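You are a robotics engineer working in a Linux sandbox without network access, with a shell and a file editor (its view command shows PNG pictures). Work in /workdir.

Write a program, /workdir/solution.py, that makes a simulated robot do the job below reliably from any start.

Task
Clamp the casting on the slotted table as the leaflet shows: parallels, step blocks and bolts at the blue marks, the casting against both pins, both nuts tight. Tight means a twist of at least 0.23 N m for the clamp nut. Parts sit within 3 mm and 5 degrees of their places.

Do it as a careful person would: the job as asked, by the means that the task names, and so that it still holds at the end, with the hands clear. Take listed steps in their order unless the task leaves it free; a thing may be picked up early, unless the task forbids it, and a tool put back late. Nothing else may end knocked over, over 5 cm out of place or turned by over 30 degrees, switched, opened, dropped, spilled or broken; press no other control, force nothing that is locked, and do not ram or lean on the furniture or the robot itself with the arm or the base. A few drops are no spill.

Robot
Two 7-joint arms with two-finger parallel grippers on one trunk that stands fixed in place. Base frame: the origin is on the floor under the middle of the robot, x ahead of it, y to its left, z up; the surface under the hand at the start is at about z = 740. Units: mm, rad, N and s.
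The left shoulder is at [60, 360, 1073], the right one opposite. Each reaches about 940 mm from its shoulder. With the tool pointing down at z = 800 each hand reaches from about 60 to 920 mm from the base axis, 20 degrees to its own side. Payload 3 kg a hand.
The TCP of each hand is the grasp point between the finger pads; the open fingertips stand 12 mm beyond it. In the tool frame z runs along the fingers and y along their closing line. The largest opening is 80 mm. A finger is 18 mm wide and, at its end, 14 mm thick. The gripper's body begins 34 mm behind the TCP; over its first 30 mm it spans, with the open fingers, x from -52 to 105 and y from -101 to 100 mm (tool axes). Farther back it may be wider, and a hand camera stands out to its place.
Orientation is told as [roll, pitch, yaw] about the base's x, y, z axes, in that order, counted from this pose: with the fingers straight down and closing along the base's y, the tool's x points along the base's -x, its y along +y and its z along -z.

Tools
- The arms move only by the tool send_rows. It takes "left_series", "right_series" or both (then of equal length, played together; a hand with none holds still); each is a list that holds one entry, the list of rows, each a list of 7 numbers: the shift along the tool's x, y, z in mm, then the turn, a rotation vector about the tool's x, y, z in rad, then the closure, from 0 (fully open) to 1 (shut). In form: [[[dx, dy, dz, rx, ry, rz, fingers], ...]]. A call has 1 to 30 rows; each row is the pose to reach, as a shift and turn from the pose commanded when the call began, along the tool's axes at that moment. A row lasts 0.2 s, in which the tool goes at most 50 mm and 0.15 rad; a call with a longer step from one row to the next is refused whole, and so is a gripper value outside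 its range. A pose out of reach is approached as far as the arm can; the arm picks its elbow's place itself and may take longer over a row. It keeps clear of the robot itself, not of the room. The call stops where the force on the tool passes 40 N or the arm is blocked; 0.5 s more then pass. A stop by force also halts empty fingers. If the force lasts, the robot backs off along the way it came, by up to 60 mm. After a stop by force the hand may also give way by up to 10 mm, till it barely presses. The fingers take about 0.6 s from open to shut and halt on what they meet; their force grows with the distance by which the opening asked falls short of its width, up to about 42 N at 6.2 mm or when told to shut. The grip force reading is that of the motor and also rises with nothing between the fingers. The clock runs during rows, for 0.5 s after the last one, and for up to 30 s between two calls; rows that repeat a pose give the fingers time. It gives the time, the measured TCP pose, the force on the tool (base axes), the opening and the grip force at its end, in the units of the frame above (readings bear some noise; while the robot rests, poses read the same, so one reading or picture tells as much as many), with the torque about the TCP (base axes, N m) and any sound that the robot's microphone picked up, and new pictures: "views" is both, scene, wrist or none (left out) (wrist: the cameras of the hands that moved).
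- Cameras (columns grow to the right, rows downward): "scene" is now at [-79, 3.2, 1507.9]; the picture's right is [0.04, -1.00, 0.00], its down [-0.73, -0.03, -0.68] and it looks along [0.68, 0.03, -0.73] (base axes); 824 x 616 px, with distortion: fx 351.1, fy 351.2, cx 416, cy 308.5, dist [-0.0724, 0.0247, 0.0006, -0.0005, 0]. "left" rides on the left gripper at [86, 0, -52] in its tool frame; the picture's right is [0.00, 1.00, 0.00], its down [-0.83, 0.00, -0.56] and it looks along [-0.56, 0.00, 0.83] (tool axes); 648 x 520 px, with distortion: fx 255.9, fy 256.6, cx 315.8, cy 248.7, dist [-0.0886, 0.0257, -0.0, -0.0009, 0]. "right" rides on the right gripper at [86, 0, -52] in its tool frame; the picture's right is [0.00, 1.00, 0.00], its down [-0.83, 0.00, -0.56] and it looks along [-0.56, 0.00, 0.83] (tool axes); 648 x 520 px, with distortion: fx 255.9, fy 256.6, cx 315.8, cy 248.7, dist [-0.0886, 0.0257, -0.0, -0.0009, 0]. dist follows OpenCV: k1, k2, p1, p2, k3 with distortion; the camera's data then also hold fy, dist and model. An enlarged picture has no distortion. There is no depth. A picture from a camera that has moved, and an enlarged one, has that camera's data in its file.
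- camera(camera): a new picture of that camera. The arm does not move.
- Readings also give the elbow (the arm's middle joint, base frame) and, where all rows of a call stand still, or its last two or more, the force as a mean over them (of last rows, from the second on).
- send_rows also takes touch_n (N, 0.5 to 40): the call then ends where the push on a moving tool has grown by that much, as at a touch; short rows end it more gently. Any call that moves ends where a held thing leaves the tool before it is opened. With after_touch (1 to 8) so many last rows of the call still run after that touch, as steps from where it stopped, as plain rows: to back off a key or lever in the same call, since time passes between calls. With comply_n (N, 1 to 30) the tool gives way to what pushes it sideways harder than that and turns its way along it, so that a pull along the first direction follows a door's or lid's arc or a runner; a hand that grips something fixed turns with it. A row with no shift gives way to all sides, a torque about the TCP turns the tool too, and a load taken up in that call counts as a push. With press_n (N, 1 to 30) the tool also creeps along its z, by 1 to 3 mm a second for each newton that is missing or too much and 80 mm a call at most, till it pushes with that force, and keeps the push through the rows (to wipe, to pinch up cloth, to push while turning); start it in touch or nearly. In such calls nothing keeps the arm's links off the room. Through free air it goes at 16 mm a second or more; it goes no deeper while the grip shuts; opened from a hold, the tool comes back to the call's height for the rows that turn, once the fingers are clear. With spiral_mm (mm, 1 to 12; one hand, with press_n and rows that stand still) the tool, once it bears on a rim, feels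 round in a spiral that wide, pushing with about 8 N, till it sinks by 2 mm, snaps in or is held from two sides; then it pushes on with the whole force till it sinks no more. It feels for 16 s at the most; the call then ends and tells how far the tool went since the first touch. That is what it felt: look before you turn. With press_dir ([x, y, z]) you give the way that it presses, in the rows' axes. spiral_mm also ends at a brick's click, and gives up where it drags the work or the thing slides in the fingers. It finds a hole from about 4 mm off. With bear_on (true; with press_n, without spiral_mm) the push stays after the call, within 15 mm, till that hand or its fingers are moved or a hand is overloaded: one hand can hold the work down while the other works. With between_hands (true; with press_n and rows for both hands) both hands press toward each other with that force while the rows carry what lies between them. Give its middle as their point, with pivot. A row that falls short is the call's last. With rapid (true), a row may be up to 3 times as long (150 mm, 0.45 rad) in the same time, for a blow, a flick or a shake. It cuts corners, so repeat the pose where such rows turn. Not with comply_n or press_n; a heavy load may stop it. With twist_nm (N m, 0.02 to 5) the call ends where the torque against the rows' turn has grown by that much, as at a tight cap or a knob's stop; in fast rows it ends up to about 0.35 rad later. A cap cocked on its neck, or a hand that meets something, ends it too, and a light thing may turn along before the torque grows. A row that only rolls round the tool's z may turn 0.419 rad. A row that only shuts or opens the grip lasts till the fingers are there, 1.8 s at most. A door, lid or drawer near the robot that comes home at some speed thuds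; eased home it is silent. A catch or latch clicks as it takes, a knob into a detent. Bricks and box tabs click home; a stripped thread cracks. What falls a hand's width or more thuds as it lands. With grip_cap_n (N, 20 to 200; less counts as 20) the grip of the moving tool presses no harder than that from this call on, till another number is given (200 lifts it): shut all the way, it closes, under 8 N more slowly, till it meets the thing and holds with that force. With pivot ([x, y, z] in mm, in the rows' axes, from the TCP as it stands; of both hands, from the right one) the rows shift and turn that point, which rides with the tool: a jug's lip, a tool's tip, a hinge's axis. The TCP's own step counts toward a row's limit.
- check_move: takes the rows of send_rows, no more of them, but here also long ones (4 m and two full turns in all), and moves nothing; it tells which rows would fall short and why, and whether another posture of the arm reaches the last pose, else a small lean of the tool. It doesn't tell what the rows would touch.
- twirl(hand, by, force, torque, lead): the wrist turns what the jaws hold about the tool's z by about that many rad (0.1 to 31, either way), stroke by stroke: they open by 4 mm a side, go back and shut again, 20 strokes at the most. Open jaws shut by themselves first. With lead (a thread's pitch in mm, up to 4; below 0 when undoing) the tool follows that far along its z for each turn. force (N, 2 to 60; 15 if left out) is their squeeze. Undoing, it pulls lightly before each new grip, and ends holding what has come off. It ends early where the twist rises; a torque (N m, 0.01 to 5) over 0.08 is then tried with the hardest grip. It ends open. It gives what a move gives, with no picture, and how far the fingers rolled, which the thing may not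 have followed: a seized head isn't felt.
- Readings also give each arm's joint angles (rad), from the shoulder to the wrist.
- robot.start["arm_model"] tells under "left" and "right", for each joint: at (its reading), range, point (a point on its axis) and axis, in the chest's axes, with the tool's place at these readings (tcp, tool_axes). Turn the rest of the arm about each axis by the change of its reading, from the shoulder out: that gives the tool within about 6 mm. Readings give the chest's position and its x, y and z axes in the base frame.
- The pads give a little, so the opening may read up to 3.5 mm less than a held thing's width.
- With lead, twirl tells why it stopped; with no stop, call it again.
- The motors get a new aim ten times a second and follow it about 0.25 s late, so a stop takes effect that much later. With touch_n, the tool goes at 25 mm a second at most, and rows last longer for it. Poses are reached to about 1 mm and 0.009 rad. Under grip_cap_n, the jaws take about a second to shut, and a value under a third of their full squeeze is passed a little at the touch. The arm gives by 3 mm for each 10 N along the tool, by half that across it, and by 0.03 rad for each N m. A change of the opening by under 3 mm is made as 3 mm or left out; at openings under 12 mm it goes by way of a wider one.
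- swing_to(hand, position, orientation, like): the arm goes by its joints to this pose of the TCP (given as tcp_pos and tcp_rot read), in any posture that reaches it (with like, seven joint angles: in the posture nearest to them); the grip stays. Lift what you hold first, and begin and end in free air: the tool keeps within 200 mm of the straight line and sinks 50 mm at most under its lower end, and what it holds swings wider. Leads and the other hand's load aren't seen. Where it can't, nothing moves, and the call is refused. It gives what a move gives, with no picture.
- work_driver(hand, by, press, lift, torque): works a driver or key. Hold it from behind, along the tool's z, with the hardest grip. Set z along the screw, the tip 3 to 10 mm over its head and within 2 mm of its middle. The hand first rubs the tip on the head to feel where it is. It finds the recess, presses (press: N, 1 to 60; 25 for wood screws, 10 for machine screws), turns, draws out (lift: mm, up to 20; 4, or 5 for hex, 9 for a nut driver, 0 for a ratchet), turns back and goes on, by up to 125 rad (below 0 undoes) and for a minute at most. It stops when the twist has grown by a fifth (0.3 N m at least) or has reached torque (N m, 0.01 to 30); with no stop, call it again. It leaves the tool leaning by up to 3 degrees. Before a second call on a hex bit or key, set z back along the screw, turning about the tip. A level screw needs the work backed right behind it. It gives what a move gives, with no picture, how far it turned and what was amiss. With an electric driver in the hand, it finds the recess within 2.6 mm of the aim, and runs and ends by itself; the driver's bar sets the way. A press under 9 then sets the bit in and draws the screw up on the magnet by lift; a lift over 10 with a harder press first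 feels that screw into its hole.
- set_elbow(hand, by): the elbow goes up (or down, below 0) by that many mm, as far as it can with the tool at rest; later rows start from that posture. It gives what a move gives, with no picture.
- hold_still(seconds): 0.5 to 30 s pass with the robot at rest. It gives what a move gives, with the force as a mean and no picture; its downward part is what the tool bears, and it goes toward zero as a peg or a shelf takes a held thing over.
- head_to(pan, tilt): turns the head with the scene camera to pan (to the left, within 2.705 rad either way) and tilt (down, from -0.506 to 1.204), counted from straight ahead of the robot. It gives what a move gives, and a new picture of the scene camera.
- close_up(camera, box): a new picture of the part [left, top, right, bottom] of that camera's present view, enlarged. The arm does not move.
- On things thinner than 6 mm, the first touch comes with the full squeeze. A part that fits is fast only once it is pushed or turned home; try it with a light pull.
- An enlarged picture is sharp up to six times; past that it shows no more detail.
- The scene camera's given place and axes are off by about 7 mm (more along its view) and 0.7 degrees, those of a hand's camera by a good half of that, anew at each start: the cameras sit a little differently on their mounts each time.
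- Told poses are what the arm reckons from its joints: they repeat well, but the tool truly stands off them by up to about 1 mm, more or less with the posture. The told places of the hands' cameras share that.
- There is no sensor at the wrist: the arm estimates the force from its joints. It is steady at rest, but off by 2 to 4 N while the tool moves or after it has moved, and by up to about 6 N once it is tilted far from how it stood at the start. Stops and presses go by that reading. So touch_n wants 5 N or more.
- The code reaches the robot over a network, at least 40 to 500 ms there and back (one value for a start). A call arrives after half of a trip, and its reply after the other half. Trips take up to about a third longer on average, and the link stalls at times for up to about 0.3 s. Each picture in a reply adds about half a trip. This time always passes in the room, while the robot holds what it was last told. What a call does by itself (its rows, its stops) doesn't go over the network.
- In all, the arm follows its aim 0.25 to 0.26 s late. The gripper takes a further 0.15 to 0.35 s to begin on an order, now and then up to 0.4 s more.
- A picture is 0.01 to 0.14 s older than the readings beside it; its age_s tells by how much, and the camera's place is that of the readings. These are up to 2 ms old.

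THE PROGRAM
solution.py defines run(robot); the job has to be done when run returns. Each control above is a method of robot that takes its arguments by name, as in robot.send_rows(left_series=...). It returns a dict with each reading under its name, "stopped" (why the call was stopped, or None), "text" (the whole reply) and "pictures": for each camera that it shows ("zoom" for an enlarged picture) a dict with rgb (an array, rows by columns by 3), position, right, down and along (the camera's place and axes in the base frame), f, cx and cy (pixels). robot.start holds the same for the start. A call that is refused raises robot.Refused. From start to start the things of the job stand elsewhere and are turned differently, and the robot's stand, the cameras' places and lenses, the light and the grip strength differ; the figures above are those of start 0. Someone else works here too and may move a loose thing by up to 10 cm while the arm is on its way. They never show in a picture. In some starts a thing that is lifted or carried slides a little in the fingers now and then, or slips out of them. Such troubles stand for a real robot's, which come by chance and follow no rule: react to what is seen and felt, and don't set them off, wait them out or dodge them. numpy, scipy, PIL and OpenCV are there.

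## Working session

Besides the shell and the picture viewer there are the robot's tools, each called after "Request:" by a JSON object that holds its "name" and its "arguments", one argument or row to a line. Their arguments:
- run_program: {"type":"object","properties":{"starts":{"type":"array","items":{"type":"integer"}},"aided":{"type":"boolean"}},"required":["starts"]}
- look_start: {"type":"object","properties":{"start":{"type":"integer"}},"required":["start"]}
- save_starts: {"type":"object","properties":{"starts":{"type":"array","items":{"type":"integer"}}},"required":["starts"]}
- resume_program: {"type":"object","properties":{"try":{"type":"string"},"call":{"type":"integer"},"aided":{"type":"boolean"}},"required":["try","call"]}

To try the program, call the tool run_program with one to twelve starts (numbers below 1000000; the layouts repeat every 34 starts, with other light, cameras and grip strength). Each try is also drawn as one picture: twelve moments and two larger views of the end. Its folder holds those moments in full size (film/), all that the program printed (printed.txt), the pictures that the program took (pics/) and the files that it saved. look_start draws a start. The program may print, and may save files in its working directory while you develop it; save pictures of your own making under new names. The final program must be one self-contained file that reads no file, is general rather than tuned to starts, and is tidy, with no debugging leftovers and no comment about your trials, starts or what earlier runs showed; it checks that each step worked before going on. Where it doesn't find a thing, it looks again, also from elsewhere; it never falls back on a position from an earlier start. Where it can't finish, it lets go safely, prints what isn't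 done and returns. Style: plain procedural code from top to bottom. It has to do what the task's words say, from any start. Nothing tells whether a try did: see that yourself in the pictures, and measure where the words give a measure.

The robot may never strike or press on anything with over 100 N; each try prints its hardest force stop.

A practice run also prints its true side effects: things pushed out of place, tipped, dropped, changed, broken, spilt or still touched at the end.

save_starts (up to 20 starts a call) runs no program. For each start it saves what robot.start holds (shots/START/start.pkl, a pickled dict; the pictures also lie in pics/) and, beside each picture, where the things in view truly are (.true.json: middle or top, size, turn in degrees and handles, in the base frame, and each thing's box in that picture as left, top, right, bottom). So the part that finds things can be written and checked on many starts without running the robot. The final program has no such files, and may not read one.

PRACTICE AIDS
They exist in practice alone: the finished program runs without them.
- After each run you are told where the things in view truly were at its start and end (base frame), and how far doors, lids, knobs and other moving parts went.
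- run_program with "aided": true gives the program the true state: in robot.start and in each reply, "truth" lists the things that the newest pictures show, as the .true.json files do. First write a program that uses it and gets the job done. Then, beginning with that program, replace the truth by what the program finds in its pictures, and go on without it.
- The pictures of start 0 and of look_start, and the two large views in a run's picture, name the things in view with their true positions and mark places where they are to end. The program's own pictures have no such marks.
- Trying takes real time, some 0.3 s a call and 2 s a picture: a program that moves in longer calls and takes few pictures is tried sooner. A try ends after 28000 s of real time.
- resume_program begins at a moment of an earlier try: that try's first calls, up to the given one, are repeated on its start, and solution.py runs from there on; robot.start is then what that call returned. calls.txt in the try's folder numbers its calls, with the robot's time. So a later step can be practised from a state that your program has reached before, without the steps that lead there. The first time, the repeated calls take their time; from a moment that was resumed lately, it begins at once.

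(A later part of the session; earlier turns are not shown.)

```bash
cd /workdir && cat src/25_find.py src/40_plan.py
```

```text
# ---------------------------------------------------------------- finding things

def match_on_level(view, evidence, z, outlines, yaws, middle, reach, against):
    """Find a flat pattern in an image of evidence; gives its pose and how well it matches."""
    cell = 2.0
    half = int(max(norm(outline, axis=1).max() for outline in outlines) / cell) + 10
    count = int(reach / cell) + half
    x, y = np.mgrid[-count:count + 1, -count:count + 1] * cell + np.asarray(middle)[:2, None, None]
    level = sample(evidence.astype(np.float32), project(view, np.dstack([x, y, np.full_like(x, z)])))
    level = cv2.GaussianBlur(level, (0, 0), 1.0)
    best = None, 0.0
    for yaw in yaws:
        pattern = np.zeros((2 * half + 1, 2 * half + 1), np.uint8)
        for outline in outlines:
            cv2.fillConvexPoly(pattern, np.int32((apply(turn("z", yaw), outline)[:, 1::-1] / cell + half) * 8), 1, 8, 3)
        rim = grown(pattern, 8) - pattern
        weights = np.float32(pattern / pattern.sum() - against * (rim / rim.sum()))
        _, score, _, (column, row) = cv2.minMaxLoc(cv2.matchTemplate(level, weights, cv2.TM_CCORR))
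        if score > best[1]:
            best = shift(x[row + half, 0], y[0, column + half], z) @ turn("z", yaw), score
    return best


def table_from_marks(view):
    tint = view.blueness - view.warmth
    return match_on_level(view, ramp(tint - np.median(tint), 0.45, 0.65), BENCH_Z + 32,
                          [rectangle(*mark, 0) for mark in BLUE_MARKS], np.arange(-60, 60.1, 1.5), (650, 0), 300, 0.7)


def learn_mat_colour(views):
    """The green mat's colour as each camera sees it, from the views of the table."""
    for hand in HANDS:
        colours = np.vstack([np.c_[view.warmth[around], view.blueness[around]] for view in views if view.hand == hand
                             for around in [grown(silhouette(view, [(TABLE, job.table)]), 8) == 0]])
        greenest = np.percentile(colours[:, 0], 20)
        job.mat_colour[hand] = np.median(colours[abs(colours[:, 0] - greenest) < 0.07], 0)


def off_mat(view):
    return ramp(view.warmth - job.mat_colour[view.hand][0], 0.07, 0.15)


def find_tray(side, views):
    """The wooden tray on one side of the table."""
    view = views[0]
    wood = ramp(view.warmth - job.mat_colour[view.hand][0], 0.2, 0.33)
    tray, score = match_on_level(view, wood, BENCH_Z + 12, [rectangle(-140, 140, -110, 110, 0)],
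                                 np.arange(-45, 45.1, 2), job.table[:3, 3] + [0, 290 * HANDS[side], 0], 130, 0.7)
    if score > 0.4:
        tray, share = fit_shape(TRAY_BOARD, tray, views, (8, 5, 3, 2, 1.5), (8, 8, 0.3, 0.05, 0.05, 3))
        if share > 0.3:
            job.trays[side] = tray
    return side in job.trays


def find_leaflet(view):
    """The leaflet that stands behind the table, from the line on which its paper meets the mat."""
    paper = off_mat(view) * ramp(view.blueness - job.mat_colour[view.hand][1], -0.22, -0.12)
    leaflet, score = match_on_level(view, paper, BENCH_Z, [rectangle(0, 30, -218, 218, 0)], np.arange(-45, 45.1, 2),
                                    job.table[:3, 3] + [230, 0, 0], 130, 0.7)
    if score > 0.4:
        job.leaflet = leaflet


def furniture():
    """What stands on the bench besides the parts, as (shape, pose) pairs."""
    things = [(TABLE, job.table), (LEAFLET, job.leaflet)] + [(TRAYS[side], pose) for side, pose in job.trays.items()]
    return [(shape, pose) for shape, pose in things if pose is not None]


def mark_foreground(view):
    """Add to a view where it shows something other than mat and tray, and the features used in searching."""
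    if hasattr(view, "foreground"):
        return
    scale = pixels_per_mm(view, onto_level(view, view.size / 2, BENCH_Z + 15))
    trays = silhouette(view, [(TRAYS[side], pose) for side, pose in job.trays.items()])
    table = silhouette(view, [(TABLE, job.table)])
    blind = grown(silhouette(view, hand_in_view(view)), 6 + 0.03 * view.f)
    wood = (trays > table) & (blind == 0) & (view.warmth > job.mat_colour[view.hand][0] + 0.27)
    if wood.sum() > 8000:
        job.wood_colour[view.hand] = np.median(view.warmth[wood]), np.median(view.blueness[wood])
    warmth, blueness = job.wood_colour.get(view.hand, job.mat_colour[view.hand] + [0.38, -0.22])
    greyness = view.blueness - blueness - 1.5 * (view.warmth - warmth)
    small = cv2.resize(view.light, None, fx=0.25 / scale, fy=0.25 / scale, interpolation=cv2.INTER_AREA)
    around = cv2.blur(cv2.morphologyEx(small, cv2.MORPH_CLOSE, np.ones((17, 17))), (5, 5))
    view.shade = view.light - cv2.resize(around, tuple(view.size))
    view.brass = ramp(-greyness, 0.2, 0.35)
    off_wood = np.maximum.reduce([ramp(greyness, 0.17, 0.3), view.brass, ramp(-view.shade, 0.75, 1.05)])
    either = grown(trays, 1 + scale) > grown(trays, -1 - scale)
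    foreground = np.where(either, np.minimum(off_mat(view), off_wood), np.where(trays, off_wood, off_mat(view)))
    tops = silhouette(view, [(TRAY_BOARD, pose @ np.diag([1, 1, 0, 1])) for pose in job.trays.values()])
    view.known = (grown(table, 1 + scale) == 0) & (blind == 0)
    view.known &= (grown(np.uint8(trays > tops), 1) == 0) | (view.brass > 0.5)
    if job.leaflet is not None:
        view.known &= silhouette(view, [(LEAFLET, job.leaflet)]) == 0
    if job.bench is not None:
        view.known &= (silhouette(view, [(job.bench, np.eye(4))]) | trays) > 0
    view.foreground = np.float32(foreground * view.known)

    spread = 1.6 * scale
    known = cv2.GaussianBlur(np.float32(view.known), (0, 0), spread)
    smooth = cv2.GaussianBlur(view.foreground, (0, 0), spread) / np.maximum(known, 0.05)
    falls = [-cv2.Sobel(smooth, cv2.CV_32F, *order) * known * spread * 2.5 / 8 for order in ((1, 0), (0, 1))]
    view.features = np.float32(np.dstack(falls + ridges_of(view, scale, 1.3))).reshape(-1, 4)


def note_bench(views):
    """Widen the known extent of the bench by the mat that these views show."""
    spots = [] if job.bench is None else [job.bench.corners[:, :2]]
    for view in views:
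        mat = cv2.morphologyEx(np.uint8(off_mat(view) < 0.3), cv2.MORPH_OPEN, np.ones((7, 7)))
        rows, columns = np.nonzero(mat[::3, ::3])
        seen = onto_level(view, np.c_[columns, rows] * 3.0, BENCH_Z)[:, :2]
        spots.append(seen[norm(seen - job.table[:2, 3], axis=1) < 800])
    outline = cv2.approxPolyDP(cv2.convexHull(np.float32(np.vstack(spots))), 1.5, True)[:, 0]
    job.bench = make_shape([np.array([[x, y, z] for x, y in outline for z in (BENCH_Z - 1, BENCH_Z)])], spacing=500)


def resting_ways(kind):
    """The attitudes in which a part may lie, coarsely spaced."""
    faces, period = {
        "parallel": ([("x", 0), ("x", 90)], 180),
        "casting": ([("x", 0), ("x", 90), ("x", 180), ("y", 90)], 180),
        "block": ([("x", 0), ("x", 90), ("x", -90), ("y", 90), ("y", -131)], 360),
        "strap": ([("x", 0), ("x", 180), ("x", 90), ("x", -90)], 360),
        "pin": ([("x", 0), ("x", 180), ("x", 90)], 360),
        "bolt": ([("x", 0), ("x", 93)], 360),
        "washer": ([("x", 0), ("x", 30), ("x", 90)], 360),
        "nut": ([("x", tilt) for tilt in range(0, 181, 30)], 360),
    }[kind]
    ways = []
    for axis, tilt in faces:
        yaws = np.arange(0, period, 30 if kind in ("nut", "washer") else 12)
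        if kind in ROUND and tilt in (0, 180):
            yaws = yaws[:7] if kind == "bolt" else yaws[:1]
        ways += [turn("z", yaw) @ turn(axis, tilt) for yaw in yaws]
    return ways


def best_spot(shape, attitude, views, spots, levels):
    """Among spots for its middle and levels to rest on, where a part in this attitude matches the views best."""
    rise = -apply(attitude, shape.corners - shape.centre)[:, 2].min()
    places = np.array([np.c_[spots, np.full(len(spots), level + rise)] for level in levels]).reshape(-1, 3)
    middle = places.mean(0)
    pose = shift(*middle) @ attitude @ shift(*-shape.centre)
    scores = np.zeros(len(places))
    for view in views:
        seen, pixels, _, across, outline = visible_edges(shape, pose, view)
        if outline.sum() < 8:
            continue
        keep = slice(None, None, 1 + len(seen) // 70)
        lengths, pixels, across, outline = shape.lengths[seen][keep], pixels[keep], across[keep], outline[keep]
        rim, ridge = lengths * outline / max(lengths @ outline, 1), 0.6 * lengths / lengths.sum()
        weights = np.c_[across * rim[:, None], doubled(across) * ridge[:, None]]
        at = np.rint((project(view, places) - project(view, middle))[:, None] + pixels).astype(int)
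        at = np.clip(at[..., 1], 0, view.size[1] - 1) * view.size[0] + np.clip(at[..., 0], 0, view.size[0] - 1)
        scores += view.features.take(at, axis=0).reshape(len(places), -1) @ np.float32(weights).ravel()
    best = scores.argmax()
    return scores[best] / len(views), shift(*places[best] - middle) @ pose


def likeness(kind, pose, views, others=()):
    """How well a part's outline and colour agree with the foreground of the views, from 0 to 1."""
    shape, fills, rims, colours = SHAPES[kind], [], [], []
    for view in views:
        scale = pixels_per_mm(view, pose[:3, 3])
        body = silhouette(view, [(shape, pose)])
        free = view.known & (grown(silhouette(view, others), scale) == 0)
        inside = (grown(body, -0.8 * scale) > 0) & free
        rim = (grown(body, 1 + 4 * scale) > grown(body, 1 + scale)) & free
        if inside.sum() > 20 and rim.sum() > 20:
            fills.append(view.foreground[inside].mean())
            rims.append(view.foreground[rim].mean())
            colours.append((view.brass[inside].mean(), np.median(view.shade[inside])))
    if not fills:
        return 0.7
    brass, shade = np.mean(colours, 0)
    if kind == "nut":
        colour = ramp(brass, 0.1, 0.4)
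    elif kind == "block":
        colour = ramp(-shade, 0.4, 0.7)
    elif kind in ("strap", "bolt"):
        colour = ramp(-brass, -0.5, -0.2)
    else:
        colour = ramp(-brass, -0.5, -0.2) * ramp(shade, -0.9, -0.6)
    return ramp(np.mean(fills), 0.3, 0.75) * (1 - 0.8 * np.mean(rims)) * colour


def search_part(kind, views, spots, others=()):
    """The best pose of a part whose middle is over one of the spots, and its grade."""
    shape = SHAPES[kind]
    levels = [BENCH_Z, BENCH_Z + 12] + [BENCH_Z + 20] * (kind in ("strap", "washer"))
    trials = sorted((best_spot(shape, way, views, spots, levels) for way in resting_ways(kind)), key=lambda t: -t[0])
    if trials[0][0] < 0.25:
        return trials[0][1], 0.0
    nudges = [np.eye(4), turn("z", 6), turn("z", -6)]
    nudges += [turn("z", yaw) @ turn("x", 13) @ turn("z", -yaw) for yaw in range(0, 360, 60)]
    nearby = np.mgrid[-3:3.1:1.5, -3:3.1:1.5].reshape(2, -1).T
    results = []
    for score, pose in trials[:4]:
        if score > 0.75 * trials[0][0]:
            middle, attitude = apply(pose, shape.centre), pose_of(axes=pose[:3, :3])
            foot = apply(pose, shape.corners)[:, 2].min()
            feet = sorted({*levels, *np.clip(foot + np.array([-8, -4, 4]), BENCH_Z, None)})
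            _, pose = max((best_spot(shape, nudge @ attitude, views, middle[:2] + nearby, feet) for nudge in nudges),
                          key=lambda t: t[0])
            pose, share = fit_shape(shape, pose, views, (3, 2.5, 2, 1.5, 1), others=lambda view: in_the_way(view, others))
            sunk = ramp(BENCH_Z - apply(pose, shape.corners)[:, 2].min(), 2, 5)
            results.append((pose, share * likeness(kind, pose, views, others) * (1 - sunk)))
    return max(results, key=lambda result: result[1])


def unexplained_patches(views, things):
    """Patches of the bench, as lists of spots, over which all views show something other than these things."""
    cell = 3.0
    x, y = np.mgrid[300:1050:cell, -750:750:cell]
    filled = np.zeros(x.shape, np.uint8)
    rests = [view.foreground * (1 - grown(silhouette(view, things), 1.5)) for view in views]
    for z in BENCH_Z + np.array([4, 10, 16, 23, 30]):
        pixels = [project(view, np.dstack([x, y, np.full_like(x, z)])) for view in views]
        filled |= np.min([sample(rest, at) for rest, at in zip(rests, pixels)], 0) > 0.55
    count, labels = cv2.connectedComponents(cv2.morphologyEx(filled, cv2.MORPH_OPEN, np.ones((2, 2)), anchor=(0, 0)))
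    patches = []
    for label in range(1, count):
        patch = np.uint8(labels == label)
        if 8 <= patch.sum() < 2500:
            inside = grown(cv2.morphologyEx(patch, cv2.MORPH_CLOSE, np.ones((5, 5))), 1) > 0
            patches.append(np.c_[x[inside], y[inside]])
    return patches


def find_parts(views, wanted, known):
    """Explain what the views show by parts of the wanted kinds; gives (kind, pose, grade) triples."""
    for view in views:
        mark_foreground(view)
    wanted, known, found, tried = list(wanted), list(known), [], set()
    for _ in range(3):
        offers = []
        for spots in unexplained_patches(views, known):
            if spots.tobytes() in tried:
                continue
            tried.add(spots.tobytes())
            spots = spots[::1 + len(spots) // 500]
            kinds = [kind for kind in FOOTPRINTS if kind in wanted and FOOTPRINTS[kind] < 9 * len(spots) + 2000 * (len(spots) > 240)]
            for kind in sorted(kinds, key=lambda kind: abs(np.log(2 * FOOTPRINTS[kind] / (9 * len(spots))))):
                offers.append((kind, *search_part(kind, views, spots, known)))
                if offers[-1][2] > 0.7:
                    break
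        for kind, pose, grade in sorted(offers, key=lambda offer: -offer[2]):
            if grade > 0.3 and kind in wanted and not any(overlap((SHAPES[kind], pose), thing) for thing in known):
                wanted.remove(kind)
                known.append((SHAPES[kind], pose))
                found.append((kind, pose, grade))
        if not offers or not wanted:
            break
    return found


def overlap(first, second):
    """Whether two (shape, pose) pairs claim the same space."""
    for (shape, pose), (other, other_pose) in ((first, second), (second, first)):
        points = apply(inv(other_pose) @ pose, shape.centre + 0.6 * (shape.points - shape.centre))
        inside = np.any([(points @ faces[:, :3].T + faces[:, 3]).max(1) < 0 for faces in other.planes], 0)
        if inside.mean() > 0.1:
            return True
    return False


# ---------------------------------------------------------------- choosing a grip

# Where the pads may squeeze a part: the axis along which they close, and the box between them.
# A box without length stands for a cylinder, which may be taken from any side.
PINCHES = {
    "parallel": [(axis, (-37.9, 37.9, -4.9, 4.9, 0, 18)) for axis in range(3)],
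    "casting": [(1, (-42, 42, -25.9, 25.9, 0, 24)), (2, (-15, 15, -15, 15, 0, 33)), (1, (0, 0, -16.8, 16.8, 24, 33))],
    "block": [(1, (-12, 24, -12, 12, 0, 28)), (1, (0, 24, -12, 12, 0, 42)), (0, (-24, 24, -12, 12, 0, 14)),
              (0, (-12, 24, -12, 12, 14, 28)), (0, (0, 24, -12, 12, 28, 42))],
    "strap": [(1, (-30, 39, -13, 13, 0, 13)), (2, (8, 39, -13, 13, 0, 13))],
    "pin": [(1, (0, 0, -7.2, 7.2, 13, 45))],
    "bolt": [(1, (0, 0, -4.9, 4.9, 8, 86))],
    "washer": [(1, (0, 0, -12.4, 12.4, 0, 5))],
    "nut": [(1, (0, 0, -14.2, 14.2, 4, 16))],
}
# The turns about its middle that leave a part looking the same.
SYMMETRIES = {
    "parallel": [turn("z", yaw) @ turn("x", roll) for yaw in (0, 180) for roll in (0, 180)],
    "casting": [turn("z", yaw) for yaw in (0, 180)],
    "block": [np.eye(4)],
    "strap": [np.eye(4)],
    "pin": [turn("z", yaw) for yaw in range(0, 360, 15)],
    "bolt": [turn("z", yaw) for yaw in range(0, 360, 90)],
    "washer": [turn("z", yaw) @ turn("x", roll) for yaw in range(0, 360, 15) for roll in (0, 180)],
    "nut": [turn("z", yaw) for yaw in range(0, 360, 15)],
}
# The sides that may be up when a part is put down on the way, by how many quarter turns they leave.
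STAGES = {
    "parallel": [[(0, 0, 1), (0, 0, -1)], [(0, 1, 0), (0, -1, 0)]],
    "casting": [[(0, 0, 1)], [(1, 0, 0), (-1, 0, 0)], [(0, 1, 0), (0, -1, 0), (0, 0, -1)]],
    "block": [[(0, 0, 1)], [(0, 1, 0), (0, -1, 0), (-1, 0, 0)]],
    "strap": [[(0, 0, 1)], [(-1, 0, 0)], [(0, 1, 0), (0, -1, 0), (0, 0, -1)]],
    "pin": [[(0, 0, 1)], [(1, 0, 0), (-1, 0, 0)]],
    "bolt": [[(0, 0, 1)], [(1, 0, 0), (-1, 0, 0)]],
    "washer": [[(0, 0, 1), (0, 0, -1)]],
    "nut": [[(0, 0, 1)], [(1, 0, 0), (-1, 0, 0)]],
}
# From how steep a tilt a part settles by itself onto the side that it is put down on.
SETTLING = {"parallel": 12, "casting": 12, "block": 15, "strap": 12, "pin": 0, "bolt": 0, "washer": 30, "nut": 28}


def lookalikes(kind, pose):
    return [pose @ turned_about(np.eye(4), SHAPES[kind].centre, symmetry) for symmetry in SYMMETRIES[kind]]


def ways_to_grip(part):
    """The attitudes in which the hand may come at a part, each with its pad contact; all in the part's frame."""
    up, ways = part.pose[2, :3], []
    level = 0.0 if part.kind == "bolt" and up[2] > 0.9 else bearing(up)
    for axis, limits in PINCHES[part.kind]:
        low, high = np.reshape(limits, (3, 2)).T.astype(float)
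        width, cylinder = high[axis] - low[axis], low[0] == high[0]
        low[axis] = high[axis] = (low[axis] + high[axis]) / 2
        face = np.stack(np.meshgrid(*[np.linspace(a, b, int(b - a) + 1) for a, b in zip(low, high)]), -1).reshape(-1, 3)
        for spin in range(0, 360, 15) if cylinder else (0, 180):
            closing = apply(turn("z", level + spin), np.eye(3)[1]) if cylinder else np.eye(3)[axis] * (1 - spin / 90)
            if abs(closing @ up) > 0.45:
                continue
            down = unit(closing * (closing @ up) - up)
            square = [side * sign for side in np.eye(3) for sign in (1, -1) if abs(side @ closing) < 0.01]
            nearest = max(square, key=lambda side: side @ down)
            if cylinder and nearest @ down < 0.71:
                nearest = np.cross(closing, UP)
            for pitch in range(0, 360, 5):
                approach = apply(turn(closing, pitch), nearest)
                if approach @ up < -0.57:
                    ways.append(Record(axes=np.c_[np.cross(closing, approach), closing, approach], face=face,
                                       width=width, cylinder=cylinder, spots=None))
    return ways


def clear_spots(way, part, maps):
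    """The places for the TCP at which a way to grip has a good hold and room, with their costs and openings."""
    shape = SHAPES[part.kind]
    face, balance = way.face @ way.axes, shape.balance @ way.axes
    middle = np.clip(shape.balance, way.face.min(0), way.face.max(0)) @ way.axes
    spots = np.array([middle + [x, 0, z] for x in (0, -3, 3, -6, 6, -9, 9, -13, 13, -18, 18, -25, 25)
                      for z in np.arange(-60, 12, 1.0 if way.width > 60 or part.kind == "washer" else 1.5)])
    spots = spots[(spots[:, 2] > face[:, 2].min() - 10) & (spots[:, 2] < face[:, 2].min() + 32)]
    on_pad = face - spots[:, None]
    touch = ramp(np.minimum(9 - abs(on_pad[..., 0]), 9.25 - abs(on_pad[..., 2] - 2.75)), 0, 4 if way.cylinder else 2)
    area = touch.sum(1) * (12 if way.cylinder else 1) + 1e-6
    lever = (touch @ face / (touch.sum(1)[:, None] + 1e-6) - balance) * [1, 0, 1] @ way.axes.T
    sideways = norm(np.cross(lever, part.pose[2, :3]), axis=1) + norm(lever[:, :2], axis=1)
    costs = 50 / np.sqrt(area) + 0.15 * sideways + 0.03 * norm(lever, axis=1)
    costs += way.cylinder * 0.3 * abs(on_pad[..., 0].mean(1)) * abs(way.axes[2, 2])
    best = np.argsort(costs)[:160]
    best = best[area[best] > 16]
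    spots, costs = spots[best] @ way.axes.T, costs[best]
    tools = apply(part.pose, spots), part.pose[:3, :3] @ way.axes
    costs += crowding(maps.bare, *tools, finger_points(way.width)) + crowding(maps.full, *tools, PALM_SKIN)
    spots, costs, tools = spots[costs < 100], costs[costs < 100], (tools[0][costs < 100], tools[1])
    openings = np.minimum(way.width + np.array([12, 20, 6]), 80)
    extra = np.array([crowding(maps.full, *tools, finger_points(opening)) + cost
                      for opening, cost in zip(openings, (0, 0.3, 1.5))])
    costs += extra.min(0) + 2 * (way.width > 70)
    return spots[costs < 100], costs[costs < 100], openings[extra.argmin(0)][costs < 100]


def crowding(maps, positions, axes, points):
    """The cost of the points' nearness to things, for each position of the tool; 100 is a collision."""
    points = np.float32(points @ axes.T) + np.float32(positions[:, None])
    tight, wide = (headroom(heights, points) for heights in maps)
    return 100 * (tight < 0.7) + 1.5 * ramp(-tight, -2.5, -0.7) + 1.5 * ramp(-wide, -2.5, 0)


def plan_move(part, goals, final=False):
    """The easiest way for either hand to take a part and set it in one of the goal poses, or None."""
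    bare = height_map(furniture() + parts_about(part))
    full = np.maximum(bare, height_map([(SHAPES[part.kind], part.pose)]))
    maps = Record(bare=(grown(bare, 1), grown(bare, 3)), full=(grown(full, 1), np.maximum(full, grown(bare, 3))))
    ways = [way for way in ways_to_grip(part) if not (final and way.cylinder and part.kind == "casting")]
    steepest = 4 if final and part.kind == "nut" else 55
    if not ways:
        return None
    grips = np.array([pose_of(way.face.mean(0), way.axes) for way in ways])
    picks, places = part.pose @ grips, np.array(goals)[:, None] @ grips
    leans = [angle_between(tools[..., :3, 2], -UP) for tools in (picks, places)]
    fixed = (leans[0] / 22) ** 2 + (leans[1] / 18) ** 2 + 100 * (leans[1] > steepest) + 100 * (abs(places[..., 2, 1]) > 0.3)
    effort = np.array([fixed + strain(hand, picks) + strain(hand, places) + 0.5 * (hand != job.working)
                       + 3 * ramp(-HANDS[hand] * picks[:, 1, 3], 0, 250) for hand in HANDS])
    plans = []
    for index in np.argsort(effort, axis=None)[:1500]:
        side, goal, number = np.unravel_index(index, effort.shape)
        way, cost = ways[number], effort[side, goal, number]
        if cost >= 100 or len(plans) >= 40:
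            break
        if way.spots is None:
            way.spots, way.costs, way.openings = clear_spots(way, part, maps)
        if len(way.spots):
            tools = apply(goals[goal], way.spots), goals[goal][:3, :3] @ way.axes
            costs = cost + way.costs + crowding(maps.bare, *tools, hand_points(min(way.width + 4, 80)))
            costs += np.minimum(3, crowding(maps.bare, *tools, finger_points(min(way.width + 19, 80))))
            best = costs.argmin()
            if costs[best] < 100:
                plans.append(Record(cost=costs[best], hand=list(HANDS)[side], goal=goals[goal], width=way.width,
                                    tool=pose_of(way.spots[best], way.axes), opening=way.openings[best]))
    for plan in sorted(plans, key=lambda plan: plan.cost)[:20]:
        pick, place = part.pose @ plan.tool, plan.goal @ plan.tool
        if within_reach(plan.hand, [shift(z=60) @ pick, pick, shift(z=60) @ pick, shift(z=60) @ place, place]):
            return plan
    return None


def free_spots(part):
    """Level places with much room around them, in easy reach of both hands; the best first."""
    heights = height_map(furniture() + parts_about(part))
    uneven = grown(heights, 1) - grown(heights, -1) > 1
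    off_bench = height_map([(job.bench, shift(z=5))]) <= BENCH_Z
    room = cv2.distanceTransform(np.uint8(~(uneven | off_bench | (heights > BENCH_Z + 13))), cv2.DIST_L2, 3)
    cells = np.argwhere(room[::10, ::10] > SHAPES[part.kind].radius + 18) * 10
    spots = np.c_[cells + MAP_CORNER, heights[tuple(cells.T)]]
    reach = np.max([norm(spots[:, :2] - shoulder[:2], axis=1) for shoulder in job.shoulders.values()], 0)
    costs = np.maximum(reach, 640) - 2 * np.minimum(room[tuple(cells.T)], 80) + 0.1 * norm(spots - part.pose[:3, 3], axis=1)
    chosen = []
    while len(chosen) < 3 and len(spots) and costs.min() < np.inf:
        chosen.append(spots[costs.argmin()])
        costs[norm(spots - chosen[-1], axis=1) < 90] = np.inf
    return chosen


def poses_on(spot, kind, up, yaws):
    """Poses in which a part rests on a spot, with one of its directions up."""
    shape = SHAPES[kind]
    attitude = turn("x", 180) if up[2] < -0.999 else aligning(up, UP)
    resting = shift(z=-apply(attitude, shape.corners - shape.centre)[:, 2].min()) @ attitude @ shift(*-shape.centre)
    return [shift(*spot) @ turn("z", yaw) @ resting for yaw in yaws]


def plan_stopover(part):
    """A move to a free spot that leaves a part nearer to upright, or at least turned and easier to get at."""
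    now, spots = part.pose[2, :3], free_spots(part)
    for ups in STAGES[part.kind] + [[now]]:
        if part.kind in ROUND and ups[0][2] == 0:
            ups = apply(turn("z", bearing(now)), ups)
        gaps = angle_between(np.array(ups), now)
        tilts = {0, SETTLING[part.kind] * (gaps.min() > 45)}
        for spot in spots:
            offers = []
            for tilt in tilts:
                goals = [goal for up in np.array(ups, float)
                         for goal in poses_on(spot, part.kind, apply(turn(unit(np.cross(up, now)), tilt), up), range(0, 360, 15))]
                if gaps.min() < 20 and ups[0][2] < 1:
                    goals = [goal for goal in goals if abs(bearing((goal @ inv(part.pose))[:3, 0]) - 90) < 45]
                plan = plan_move(part, goals)
                if plan:
                    offers.append((plan.cost + tilt / 6, plan))
            if offers:
                return min(offers, key=lambda offer: offer[0])[1]
    raise Trouble(f"no way to get hold of the {part.kind}")
```

```bash
cd /workdir && cat dev.py exp.py build.sh lg.sh off.py show.py t8.py; ls; ls runs
```

```text
# ================= DEV HOOKS =================
import pickle, time, os, json, sys, traceback
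np.set_printoptions(precision=1, suppress=True, linewidth=170)
NAMES={'aluminium casting':'casting','clamp nut':'nut','clamp washer':'washer','slotted table':'table','steel parallel':'parallel','step block':'block','stop pin':'pin','strap clamp':'strap','tee bolt':'bolt'}
class D: calls=0; truth=[]; n=0; log=None; t0=time.time(); views=[]
def dlog(*a):
    if D.log is None: D.log=open('dev.txt','w')
    _print(f'[{D.calls} {time.time()-D.t0:.0f}s]',*a,file=D.log,flush=True)
_print=print
def print(*a): _print(*a); dlog('#',*a)
_command=command
def command(name,**kw):
    D.calls+=1; r=_command(name,**kw)
    if r.get('truth'): D.truth=r['truth']
    if r.get('stopped') and 'as much as was asked' not in r['stopped']: dlog('STOP',name,r['stopped'][:200])
    for k in r:
        if 'out of reach' in k or 'sound' in k or 'heard' in k or 'fall short' in k: dlog('NOTE',k,str(r[k])[:150])
    return r
def terr(kind,pose):
    c=apply(pose,SHAPES[kind].centre if kind!='table' else TABLE.centre); o=[t for t in D.truth if NAMES.get(t['name'])==kind]
    if not o: return ''
    m=min(o,key=lambda t:norm(c-t['centre']))
    return f"err {c-m['centre']} tilt {angle_between(pose[:3,2],UP):.1f}/{m['tilt']} dyaw {wrap(bearing(pose[:3,0])-m['yaw'],90):.1f}"
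def overlay(v,things,tag):
    im=v.rgb[...,::-1].copy()
    for s,p in things:
        for u in visible_edges(s,p,v,in_the_way(v) if not any(p is q for _,q in v.load) else [])[1]: cv2.circle(im,(int(round(u[0])),int(round(u[1]))),1,(0,0,255) if s is not TABLE else (0,255,255),-1)
    cv2.imwrite(f'v{v.n:03d}_{tag}.jpg',im[::-1,::-1])
_make_view=make_view
def make_view(p,h):
    v=_make_view(p,h); v.rgb=p['rgb']; D.n+=1; v.n=D.n; v.pic=p; v.truth=D.truth; D.views=D.views[-5:]+[v]; return v
def dump(tag,views,**kw):
    pickle.dump(dict(state=state(),views=[dict(pic=dict(v.pic,rgb=cv2.imencode('.png',v.rgb)[1]),hand=v.hand,tool=v.tool,opening=getattr(v,'opening',80),truth=v.truth) for v in views],**kw),open(f'd{views[-1].n:03d}_{tag}.pkl','wb'))
def state():
    s={k:v for k,v in vars(job).items() if k not in('robot','readings','parts','held','grip')}
    s['parts']=[dict(vars(p),step=p.step.name if p.step else None,held=p is job.held) for p in job.parts]
    return s
def restore(s):
    s=dict(s); parts=s.pop('parts'); vars(job).update(s); job.parts=[]; job.held=None
    for p in parts:
        p=dict(p); h=p.pop('held'); job.parts.append(Record(**dict(p,step=next((t for t in STEPS if t.name==p['step']),None))))
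        if h: job.held=job.parts[-1]
_fit=fit_shape
def fit_shape(shape,pose,views,*a,**k):
    r=_fit(shape,pose,views,*a,**k); who=sys._getframe(1).f_code.co_name
    if who in('pick_up','over_bolt','check_placed','measure_table'):
        kind=next((k for k in SHAPES if SHAPES[k] is shape),'table'); v=views[-1]
        dlog(' ',who,f'v{v.n}',kind,f'{r[1]:.2f}',terr(kind,r[0]))
        v.drawn=getattr(v,'drawn',[])+[(shape,r[0])]; overlay(v,v.drawn+v.load,'fit')
    return r
def safe(f,*a,**k):
    try: f(*a,**k)
    except Exception: dlog('HOOK',traceback.format_exc())
def wrapf(name,before=None,after=None):
    f=globals()[name]
    def g(*a,**k):
        t=time.time()
        if before: safe(before,*a,**k)
        r=f(*a,**k)
        if after: safe(after,r,time.time()-t,*a,**k)
        return r
    globals()[name]=g
def a_stock(r,t,views,focus=None):
    ps=[p for p in job.parts if not p.step and in_picture(views[0],project(views[0],centre_of(p)))]
    dlog(f'stock v{views[0].n} {t:.1f}s',' '.join(f'{p.kind}{p.grade:.2f}' for p in ps),('| '+focus.kind+' '+terr(focus.kind,focus.pose)) if focus else '')
    for v in views: overlay(v,furniture()+parts_about(),'stock')
wrapf('take_stock',lambda views,focus=None: dump('stock',views,focus=next((i for i,p in enumerate(job.parts) if p is focus),None)),a_stock)
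def a_plan(r,t,part,goals,**k):
    dlog(f'plan {part.kind} {t:.1f}s',r and f"{r.hand} cost {r.cost:.1f} w {r.width:.0f} open {r.opening:.0f} at {r.tool[:3,3]} lean {angle_between((part.pose@r.tool)[:3,2],-UP):.0f}/{angle_between((r.goal@r.tool)[:3,2],-UP):.0f}")
wrapf('plan_move',None,a_plan)
def b_hold(v): D.hold=job.hold; dump('hold',[v])
def a_hold(r,t,v):
    d=job.hold@inv(D.hold); c=SHAPES[job.held.kind].centre
    dlog(f'  hold v{v.n} {t:.1f}s {v.share:.2f} moved',apply(job.hold,c)-apply(D.hold,c),np.degrees(cv2.Rodrigues(d[:3,:3])[0][:,0]),terr(job.held.kind,v.tool@job.hold)); overlay(v,v.load,'fit')
wrapf('measure_hold',b_hold,a_hold)
wrapf('find_leaflet',lambda v: dump('leaflet',[v]),lambda r,t,v: (dlog('leaflet',r and (job.leaflet[:3,3]-job.table[:3,3],bearing(job.leaflet[:3,0]),bearing(job.table[:3,0]))),overlay(v,furniture(),'leaflet')))
wrapf('lower',None,lambda r,t,*a: dlog(f'  lower {r:.1f}'))
def b_step(step):
    dlog('==== STEP',step.name); pickle.dump((state(),D.n),open(f'state{D.calls}.pkl','wb'))
wrapf('do_step',b_step)
def tell(hand,grip):
    r=job.readings; t=tool_of(hand); command('camera',camera=hand)
    dlog('  twirl',r.get('fingers rolled'),r.get('strokes'),'tq',r[hand+'_wrist_torque'][2],'f',r[hand+'_wrist_force'],'off',t[:3,3]-grip,'yaw %.1f'%bearing(t[:3,0]),
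         *[f"{NAMES[u['name']]}{apply(inv(job.table),u['centre'])}{wrap(u['yaw']-bearing(job.table[:3,0])+90,360 if 'nut' in u['name'] else 90):.0f}" for u in D.truth if norm((u['centre']-grip)[:2])<15 and 'washer' not in u['name']])
_run=run
def run(robot):
    global begin,get_bearings,STEPS
    if os.path.exists('/workdir/resume.txt') and robot.start['time']>1:
        t,c=open('/workdir/resume.txt').read().split()[:2]; s,D.n=pickle.load(open(f'/workdir/runs/{t}/state{c}.pkl','rb')); D.calls=int(c)
        class R:
            start=dict(robot.start,pictures=s.pop('lenses'))
            Refused=robot.Refused
            def __getattr__(self,k): return getattr(robot,k)
        def begin(_):
            restore(s); job.robot=R(); job.readings=robot.start
            if 'left_tcp_pos' not in robot.start: command('hold_still',seconds=.5)
            job.lenses=R.start['pictures']
        def get_bearings(): pass
        f=globals()['do_step']
        globals()['do_step']=lambda step: None if any(p.step is step for p in job.parts) else f(step)
    else: job.lenses={h:dict(p,rgb=np.zeros(p['rgb'].shape[:2]+(0,))) for h,p in robot.start['pictures'].items()}
    try:
        _run(robot)
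        if 'experiment' in globals(): experiment()
    except BaseException: dlog(traceback.format_exc()); raise
    finally: dlog('END',job.readings['time'],'cpu',time.process_time(),'MB',__import__('resource').getrusage(0).ru_maxrss//1024)
def experiment():
    nuts=[p for p in job.parts if p.kind=='nut' and p.step]
    if not nuts: return
    p=nuts[-1]; grip=p.pose[:3,3]+[0,0,16]; hand=job.working
    set_fingers(hand,40); travel(hand,shift(*grip+[0,0,40])@turn('z',bearing(grip-job.shoulders[hand]))@POINTING_DOWN); centre_on(hand,grip)
    start=tool_of(hand)
    for a in (2,4,6,8):
        follow(hand,[start@turn('z',a)]*3); tell(hand,grip)
    set_fingers(hand,0); start=tool_of(hand); tell(hand,grip)
    for a in np.arange(0.5,14,1):
        follow(hand,[start@turn('z',a)]*3); tell(hand,grip)
    set_fingers(hand,40); tell(hand,grip); rise(hand,60)
#!/bin/bash
cd /workdir; cat src/*.py > solution.py; [ "$1" = final ] || cat dev.py >> solution.py; python3 -c "import solution"
#!/bin/bash
sed 's/^\[\([0-9]*\) [0-9]*s\]/\1/' /workdir/runs/$1/dev.txt | cut -c1-${2:-170} | grep -v measure_table
import os; os.environ['OMP_NUM_THREADS']='1'
import glob,pickle,sys,time
exec(''.join(open(f).read() for f in sorted(glob.glob('/workdir/src/*.py'))))
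np.set_printoptions(precision=2,suppress=True,linewidth=170)
NAMES={'aluminium casting':'casting','clamp nut':'nut','clamp washer':'washer','slotted table':'table','steel parallel':'parallel','step block':'block','stop pin':'pin','strap clamp':'strap','tee bolt':'bolt'}
def load(f):
    d=pickle.load(open(f,'rb')); s=dict(d['state']); parts=s.pop('parts'); vars(job).update(s); job.wood_colour=s.get('wood_colour',{}); job.parts=[]; job.held=None
    for p in parts:
        p=dict(p); h=p.pop('held'); job.parts.append(Record(**dict(p,step=next((t for t in STEPS if t.name==p['step']),None))))
        if h: job.held=job.parts[-1]
    V=[]
    for e in d['views']:
        pic=dict(e['pic'],rgb=cv2.imdecode(e['pic']['rgb'],1)); v=make_view(pic,e['hand']); v.tool=e['tool']; v.opening=e['opening']; v.truth=e['truth']; v.rgb=pic['rgb']; V.append(v)
    return d,V
def truth_of(v,kind,c):
    o=[t for t in v.truth if NAMES.get(t['name'])==kind]
    return min(o,key=lambda t:norm(c-t['centre'])) if o else None
def draw(v,things,fg=False):
    im=v.rgb[...,::-1].copy()
    if fg: im=np.uint8(im*.6); im[...,0]=np.maximum(im[...,0],v.foreground*255); im[~v.known]//=3
    for s,p in things:
        for u in visible_edges(s,p,v)[1]: im[int(round(u[1])),int(round(u[0]))]=(0,0,255)
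    return im[::-1,::-1]
def sheet(ims,cols,sc=1):
    ims=[cv2.resize(i,None,fx=sc,fy=sc,interpolation=cv2.INTER_AREA) for i in ims]
    while len(ims)%cols: ims.append(ims[0]*0)
    cv2.imwrite('/workdir/m.png',np.vstack([np.hstack(ims[i:i+cols]) for i in range(0,len(ims),cols)]))
import sys,glob,cv2,numpy as np
run=sys.argv[1]; cols=int(sys.argv[2]); sc=float(sys.argv[3]); ims=[]
for n in sys.argv[4:]:
    f=sorted(glob.glob(f'/workdir/runs/{run}/v{int(n):03d}_*.jpg'))[0]; im=cv2.resize(cv2.imread(f),(int(648*sc),int(520*sc)),interpolation=cv2.INTER_AREA)
    cv2.putText(im,n,(4,16),0,.6,(255,255,255),2); ims.append(im)
while len(ims)%cols: ims.append(ims[0]*0)
cv2.imwrite('/workdir/m.png',np.vstack([np.hstack(ims[i:i+cols]) for i in range(0,len(ims),cols)]))
from off import *
R={}
for f in sorted(sum([glob.glob(f'runs/{r}*/d*hold.pkl') for r in sys.argv[1:]],[])):
    d,V=load(f); v=V[0]; S=SHAPES[job.held.kind]; h0=job.hold
    try: measure_hold(v)
    except Trouble as e: print(f,e); continue
    p=v.tool@job.hold; c=apply(p,S.centre); t=truth_of(v,job.held.kind,c)
    try: T=measure_table(v); tt=truth_of(v,'table',c); e0=apply(T,TABLE.centre)-tt['centre']
    except: e0=0
    print(f[5:16],f[-12:-9],job.held.kind,round(v.share,2),'moved',(apply(job.hold,S.centre)-apply(h0,S.centre)).round(1),'err',((c-t['centre']-e0)@v.tool[:3,:3]).round(1),round(angle_between(p[:3,2],UP),1),t['tilt'])
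body.py
body_survey.py
build.sh
cal0.pkl
cal0.py
cal1.py
dev.py
devutil.py
exp.py
lg.sh
lib0.py
lm.py
m.png
m2.png
m3.png
meas.py
meas2.py
mont.py
off.py
pics
runs
shots
show.py
solution.py
src
start0
summ.py
t1.py
t10.py
t11.py
t2.py
t3.py
t4.py
t5.py
t6.py
t7.py
t8.out
t8.py
t9.py
001_start0
003_start0
004_start0
005_start14
005_start15
005_start5
005_start8
006_start0
007_start0
008_start0
009_start0
010_start0
011_start0
012_start0
013_start0
014_start0
015_start0
015_start14
015_start5
016_start14
016_start15
016_start5
016_start8
017_start14
017_start15
017_start5
017_start8
```

```bash
cd /workdir && ./lg.sh 017_start5 230 | tail -50; grep -n -i "twirl" runs/017_start5/calls.txt | tail -3; ls runs/017_start5 | grep -v -E '^(v|d)[0-9]' | head -40
```

```text
458   twirl 5.201 3 tq 0.13 f [-1.4, -0.8, 1.1] off [-0.2  0.7 -0.1] yaw -63.5 bolt[ 0.1 60.  26. ]-6 strap[-0.6 70.  48. ]-1 nut[ 0.1 60.  68. ]-130
461   twirl 5.201 3 tq 0.06 f [-1.3, 0.5, 1.6] off [ 2.1 -0.   0.6] yaw -1.8 bolt[ 0.1 60.  26. ]-6 strap[ 0.4 70.2 48. ]-1 nut[ 0.1 60.  68. ]-133
464   twirl 5.201 3 tq 0.09 f [-1.0, 1.4, 0.6] off [-0.2 -0.4  0.8] yaw 60.0 bolt[ 0.1 60.  26. ]-6 strap[ 0.4 70.2 48. ]-1 nut[ 0.1 60.  68. ]-133
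467   twirl 5.201 3 tq 0.21 f [1.3, 0.5, -0.6] off [ 0.9 -1.6  0.2] yaw -58.1 bolt[ 0.1 60.  26. ]-6 strap[ 0.4 70.2 48. ]-1 nut[ 0.1 60.  68. ]-134
469 STOP twirl the twist at the wrist rose to the torque asked for
470   twirl 3.91 4 tq -0.02 f [-1.3, 0.2, -1.7] off [-0.  -0.   0.7] yaw 76.4 bolt[ 0.1 60.  26. ]-6 strap[ 0.4 70.2 48. ]-1 nut[ 0.1 60.  68. ]-137
473 STOP send_rows stopped in row 3 (left hand): the torque grew by the amount asked; the commanded pose is now the measured one
474 # tight True 55.92
475   twirl None None tq 0.04 f [-0.9, 0.3, -0.5] off [ 0.2  0.5 -0.4] yaw 76.2 bolt[ 0.1 60.  26. ]-6 strap[ 0.4 70.2 48. ]-1 nut[ 0.1 60.  68. ]-137
477 # left nut: 0.5 mm and 0.1 degrees from its place (0.82)
479 ==== STEP right nut
485 stock v85 0.4s nut0.81 | nut err [-0.4 -0.5  0.4] tilt 88.4/90 dyaw 0.9
485 plan nut 0.0s None
485 plan nut 0.2s None
488 plan nut 4.4s left cost 27.3 w 28 open 40 at [ 0.4 11.4  5.2] lean 8/52
491   pick_up v87 nut 0.86 err [-0.5 -0.6  0.2] tilt 89.2/90 dyaw 0.1
498   hold v88 0.2s 0.84 moved [-0.6  0.2 -0.3] [-0.   2.4 -0. ] err [-0.1 -0.4  1. ] tilt 25.6/29 dyaw 18.7
502   lower 0.7
512 stock v89 0.4s nut0.84 | nut err [-0.2 -0.2  0.2] tilt 2.3/0 dyaw 30.4
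513 plan nut 0.7s right cost 4.5 w 28 open 40 at [ 0.   0.  15.3] lean 2/0
516   pick_up v91 nut 0.85 err [ 0.  -0.3  0.4] tilt 2.7/0 dyaw 30.4
523   hold v92 0.3s 0.77 moved [-1.5 -0.5  0.5] [-0.   1.9  0. ] err [ 1.4 -0.1 -0.2] tilt 1.9/3 dyaw 30.9
523   over_bolt v92 bolt 0.67 err [ 0.1  0.1 -0.6] tilt 0.4/0 dyaw 0.2
528   lower 6.9
530 STOP send_rows stopped in row 6 (right hand): the torque grew by the amount asked; the commanded pose is now the measured one
531 # pull True [-0.1  0.1  0.8] [1.0, 2.5, -0.9]
536   twirl 5.201 3 tq 0.17 f [-0.5, 1.3, 0.6] off [0.2 1.2 4.1] yaw 132.8 bolt[ -0.3 -59.9  25. ]-5 strap[  0.3 -68.9  48. ]1 nut[ -0.3 -59.9  74. ]30
539   twirl 5.201 3 tq 0.08 f [1.0, 1.7, 0.6] off [ 0.4 -0.1  4.9] yaw -165.1 bolt[ -0.3 -59.9  25. ]-5 strap[  0.3 -68.9  48. ]-0 nut[ -0.3 -59.9  73. ]101
542   twirl 5.201 4 tq 0.06 f [-0.8, 1.6, 0.0] off [-0.1  0.1  2.7] yaw -103.4 bolt[ -0.3 -59.9  25. ]-5 strap[  0.3 -68.9  48. ]-0 nut[ -0.3 -59.9  71. ]163
545   twirl 5.201 3 tq -0.08 f [0.5, 3.1, 0.0] off [ 0.8 -0.   1.7] yaw 138.3 bolt[ -0.3 -59.9  25. ]-5 strap[  0.3 -68.9  48. ]-0 nut[ -0.3 -59.9  70. ]-135
548   twirl 5.201 3 tq 0.01 f [-0.2, 0.8, 1.2] off [-0.7 -0.2 -0.3] yaw -159.7 bolt[ -0.3 -59.9  25. ]-5 strap[  0.3 -68.9  48. ]-0 nut[ -0.3 -59.9  69. ]-73
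551   twirl 5.201 4 tq 0.04 f [0.1, 1.5, 1.1] off [ 0.6 -1.2 -1.2] yaw -98.0 bolt[ -0.3 -59.9  25. ]-2 strap[  0.3 -68.9  48. ]-0 nut[ -0.3 -59.9  68. ]-4
554   twirl 5.201 3 tq 0.03 f [0.6, 2.3, 1.0] off [ 0.2 -0.   0.5] yaw 143.8 bolt[ -0.3 -59.9  26. ]-5 strap[  0.3 -68.9  48. ]-0 nut[ -0.3 -59.9  68. ]135
557   twirl 5.201 3 tq 0.1 f [0.0, 2.3, 0.1] off [-0.5  0.1 -0.8] yaw -153.7 bolt[ -0.3 -59.9  26. ]-6 strap[  0.3 -68.9  48. ]-0 nut[ -0.3 -59.9  68. ]128
560   twirl 5.201 3 tq 0.02 f [0.2, 0.9, 0.9] off [ 0.1  1.  -0.2] yaw 88.4 bolt[ -0.3 -59.9  26. ]-6 strap[  0.3 -68.9  48. ]-0 nut[ -0.3 -59.9  68. ]127
563   twirl 5.201 3 tq -0.07 f [-0.6, 2.2, -0.5] off [ 0.2  0.4 -0.3] yaw 150.3 bolt[ -0.3 -59.9  26. ]-6 strap[ -0.7 -69.1  48. ]-0 nut[ -0.3 -59.9  68. ]124
566   twirl 5.201 3 tq -0.01 f [-0.4, 0.5, 0.2] off [-0.   0.3 -0.2] yaw -146.7 bolt[ -0.3 -59.9  26. ]-6 strap[ -0.7 -69.1  48. ]-0 nut[ -0.3 -59.9  68. ]123
568 # right nut: 0.7 mm and 0.1 degrees from its place (0.81)
572 Traceback (most recent call last):
  File "solution.py", line 1732, in run
    if 'experiment' in globals(): experiment()
                                  ~~~~~~~~~~^^
  File "solution.py", line 1739, in experiment
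    set_fingers(hand,40); travel(hand,shift(*grip+[0,0,40])@turn('z',bearing(grip-job.shoulders[hand]))@POINTING_DOWN); centre_on(hand,grip)
                          ~~~~~~^^^^^^^^^^^^^^^^^^^^^^^^^^^^^^^^^^^^^^^^^^^^^^^^^^^^^^^^^^^^^^^^^^^^^^^^^^^^^^^^^^^^^^
  File "solution.py", line 874, in travel
    raise Trouble(f"the {hand} hand did not get there")
<run_path>.Trouble: the right hand did not get there

572 END 1532.5 cpu 46.739768986 MB 612
559:559 1453.1 s twirl
562:562 1485.2 s twirl
565:565 1517.0 s twirl
calls.txt
dev.txt
film
film.png
pics
printed.txt
solution.py
state126.pkl
state154.pkl
state183.pkl
state217.pkl
state250.pkl
state277.pkl
state304.pkl
state331.pkl
state357.pkl
state384.pkl
state412.pkl
state42.pkl
state479.pkl
state71.pkl
state98.pkl
```

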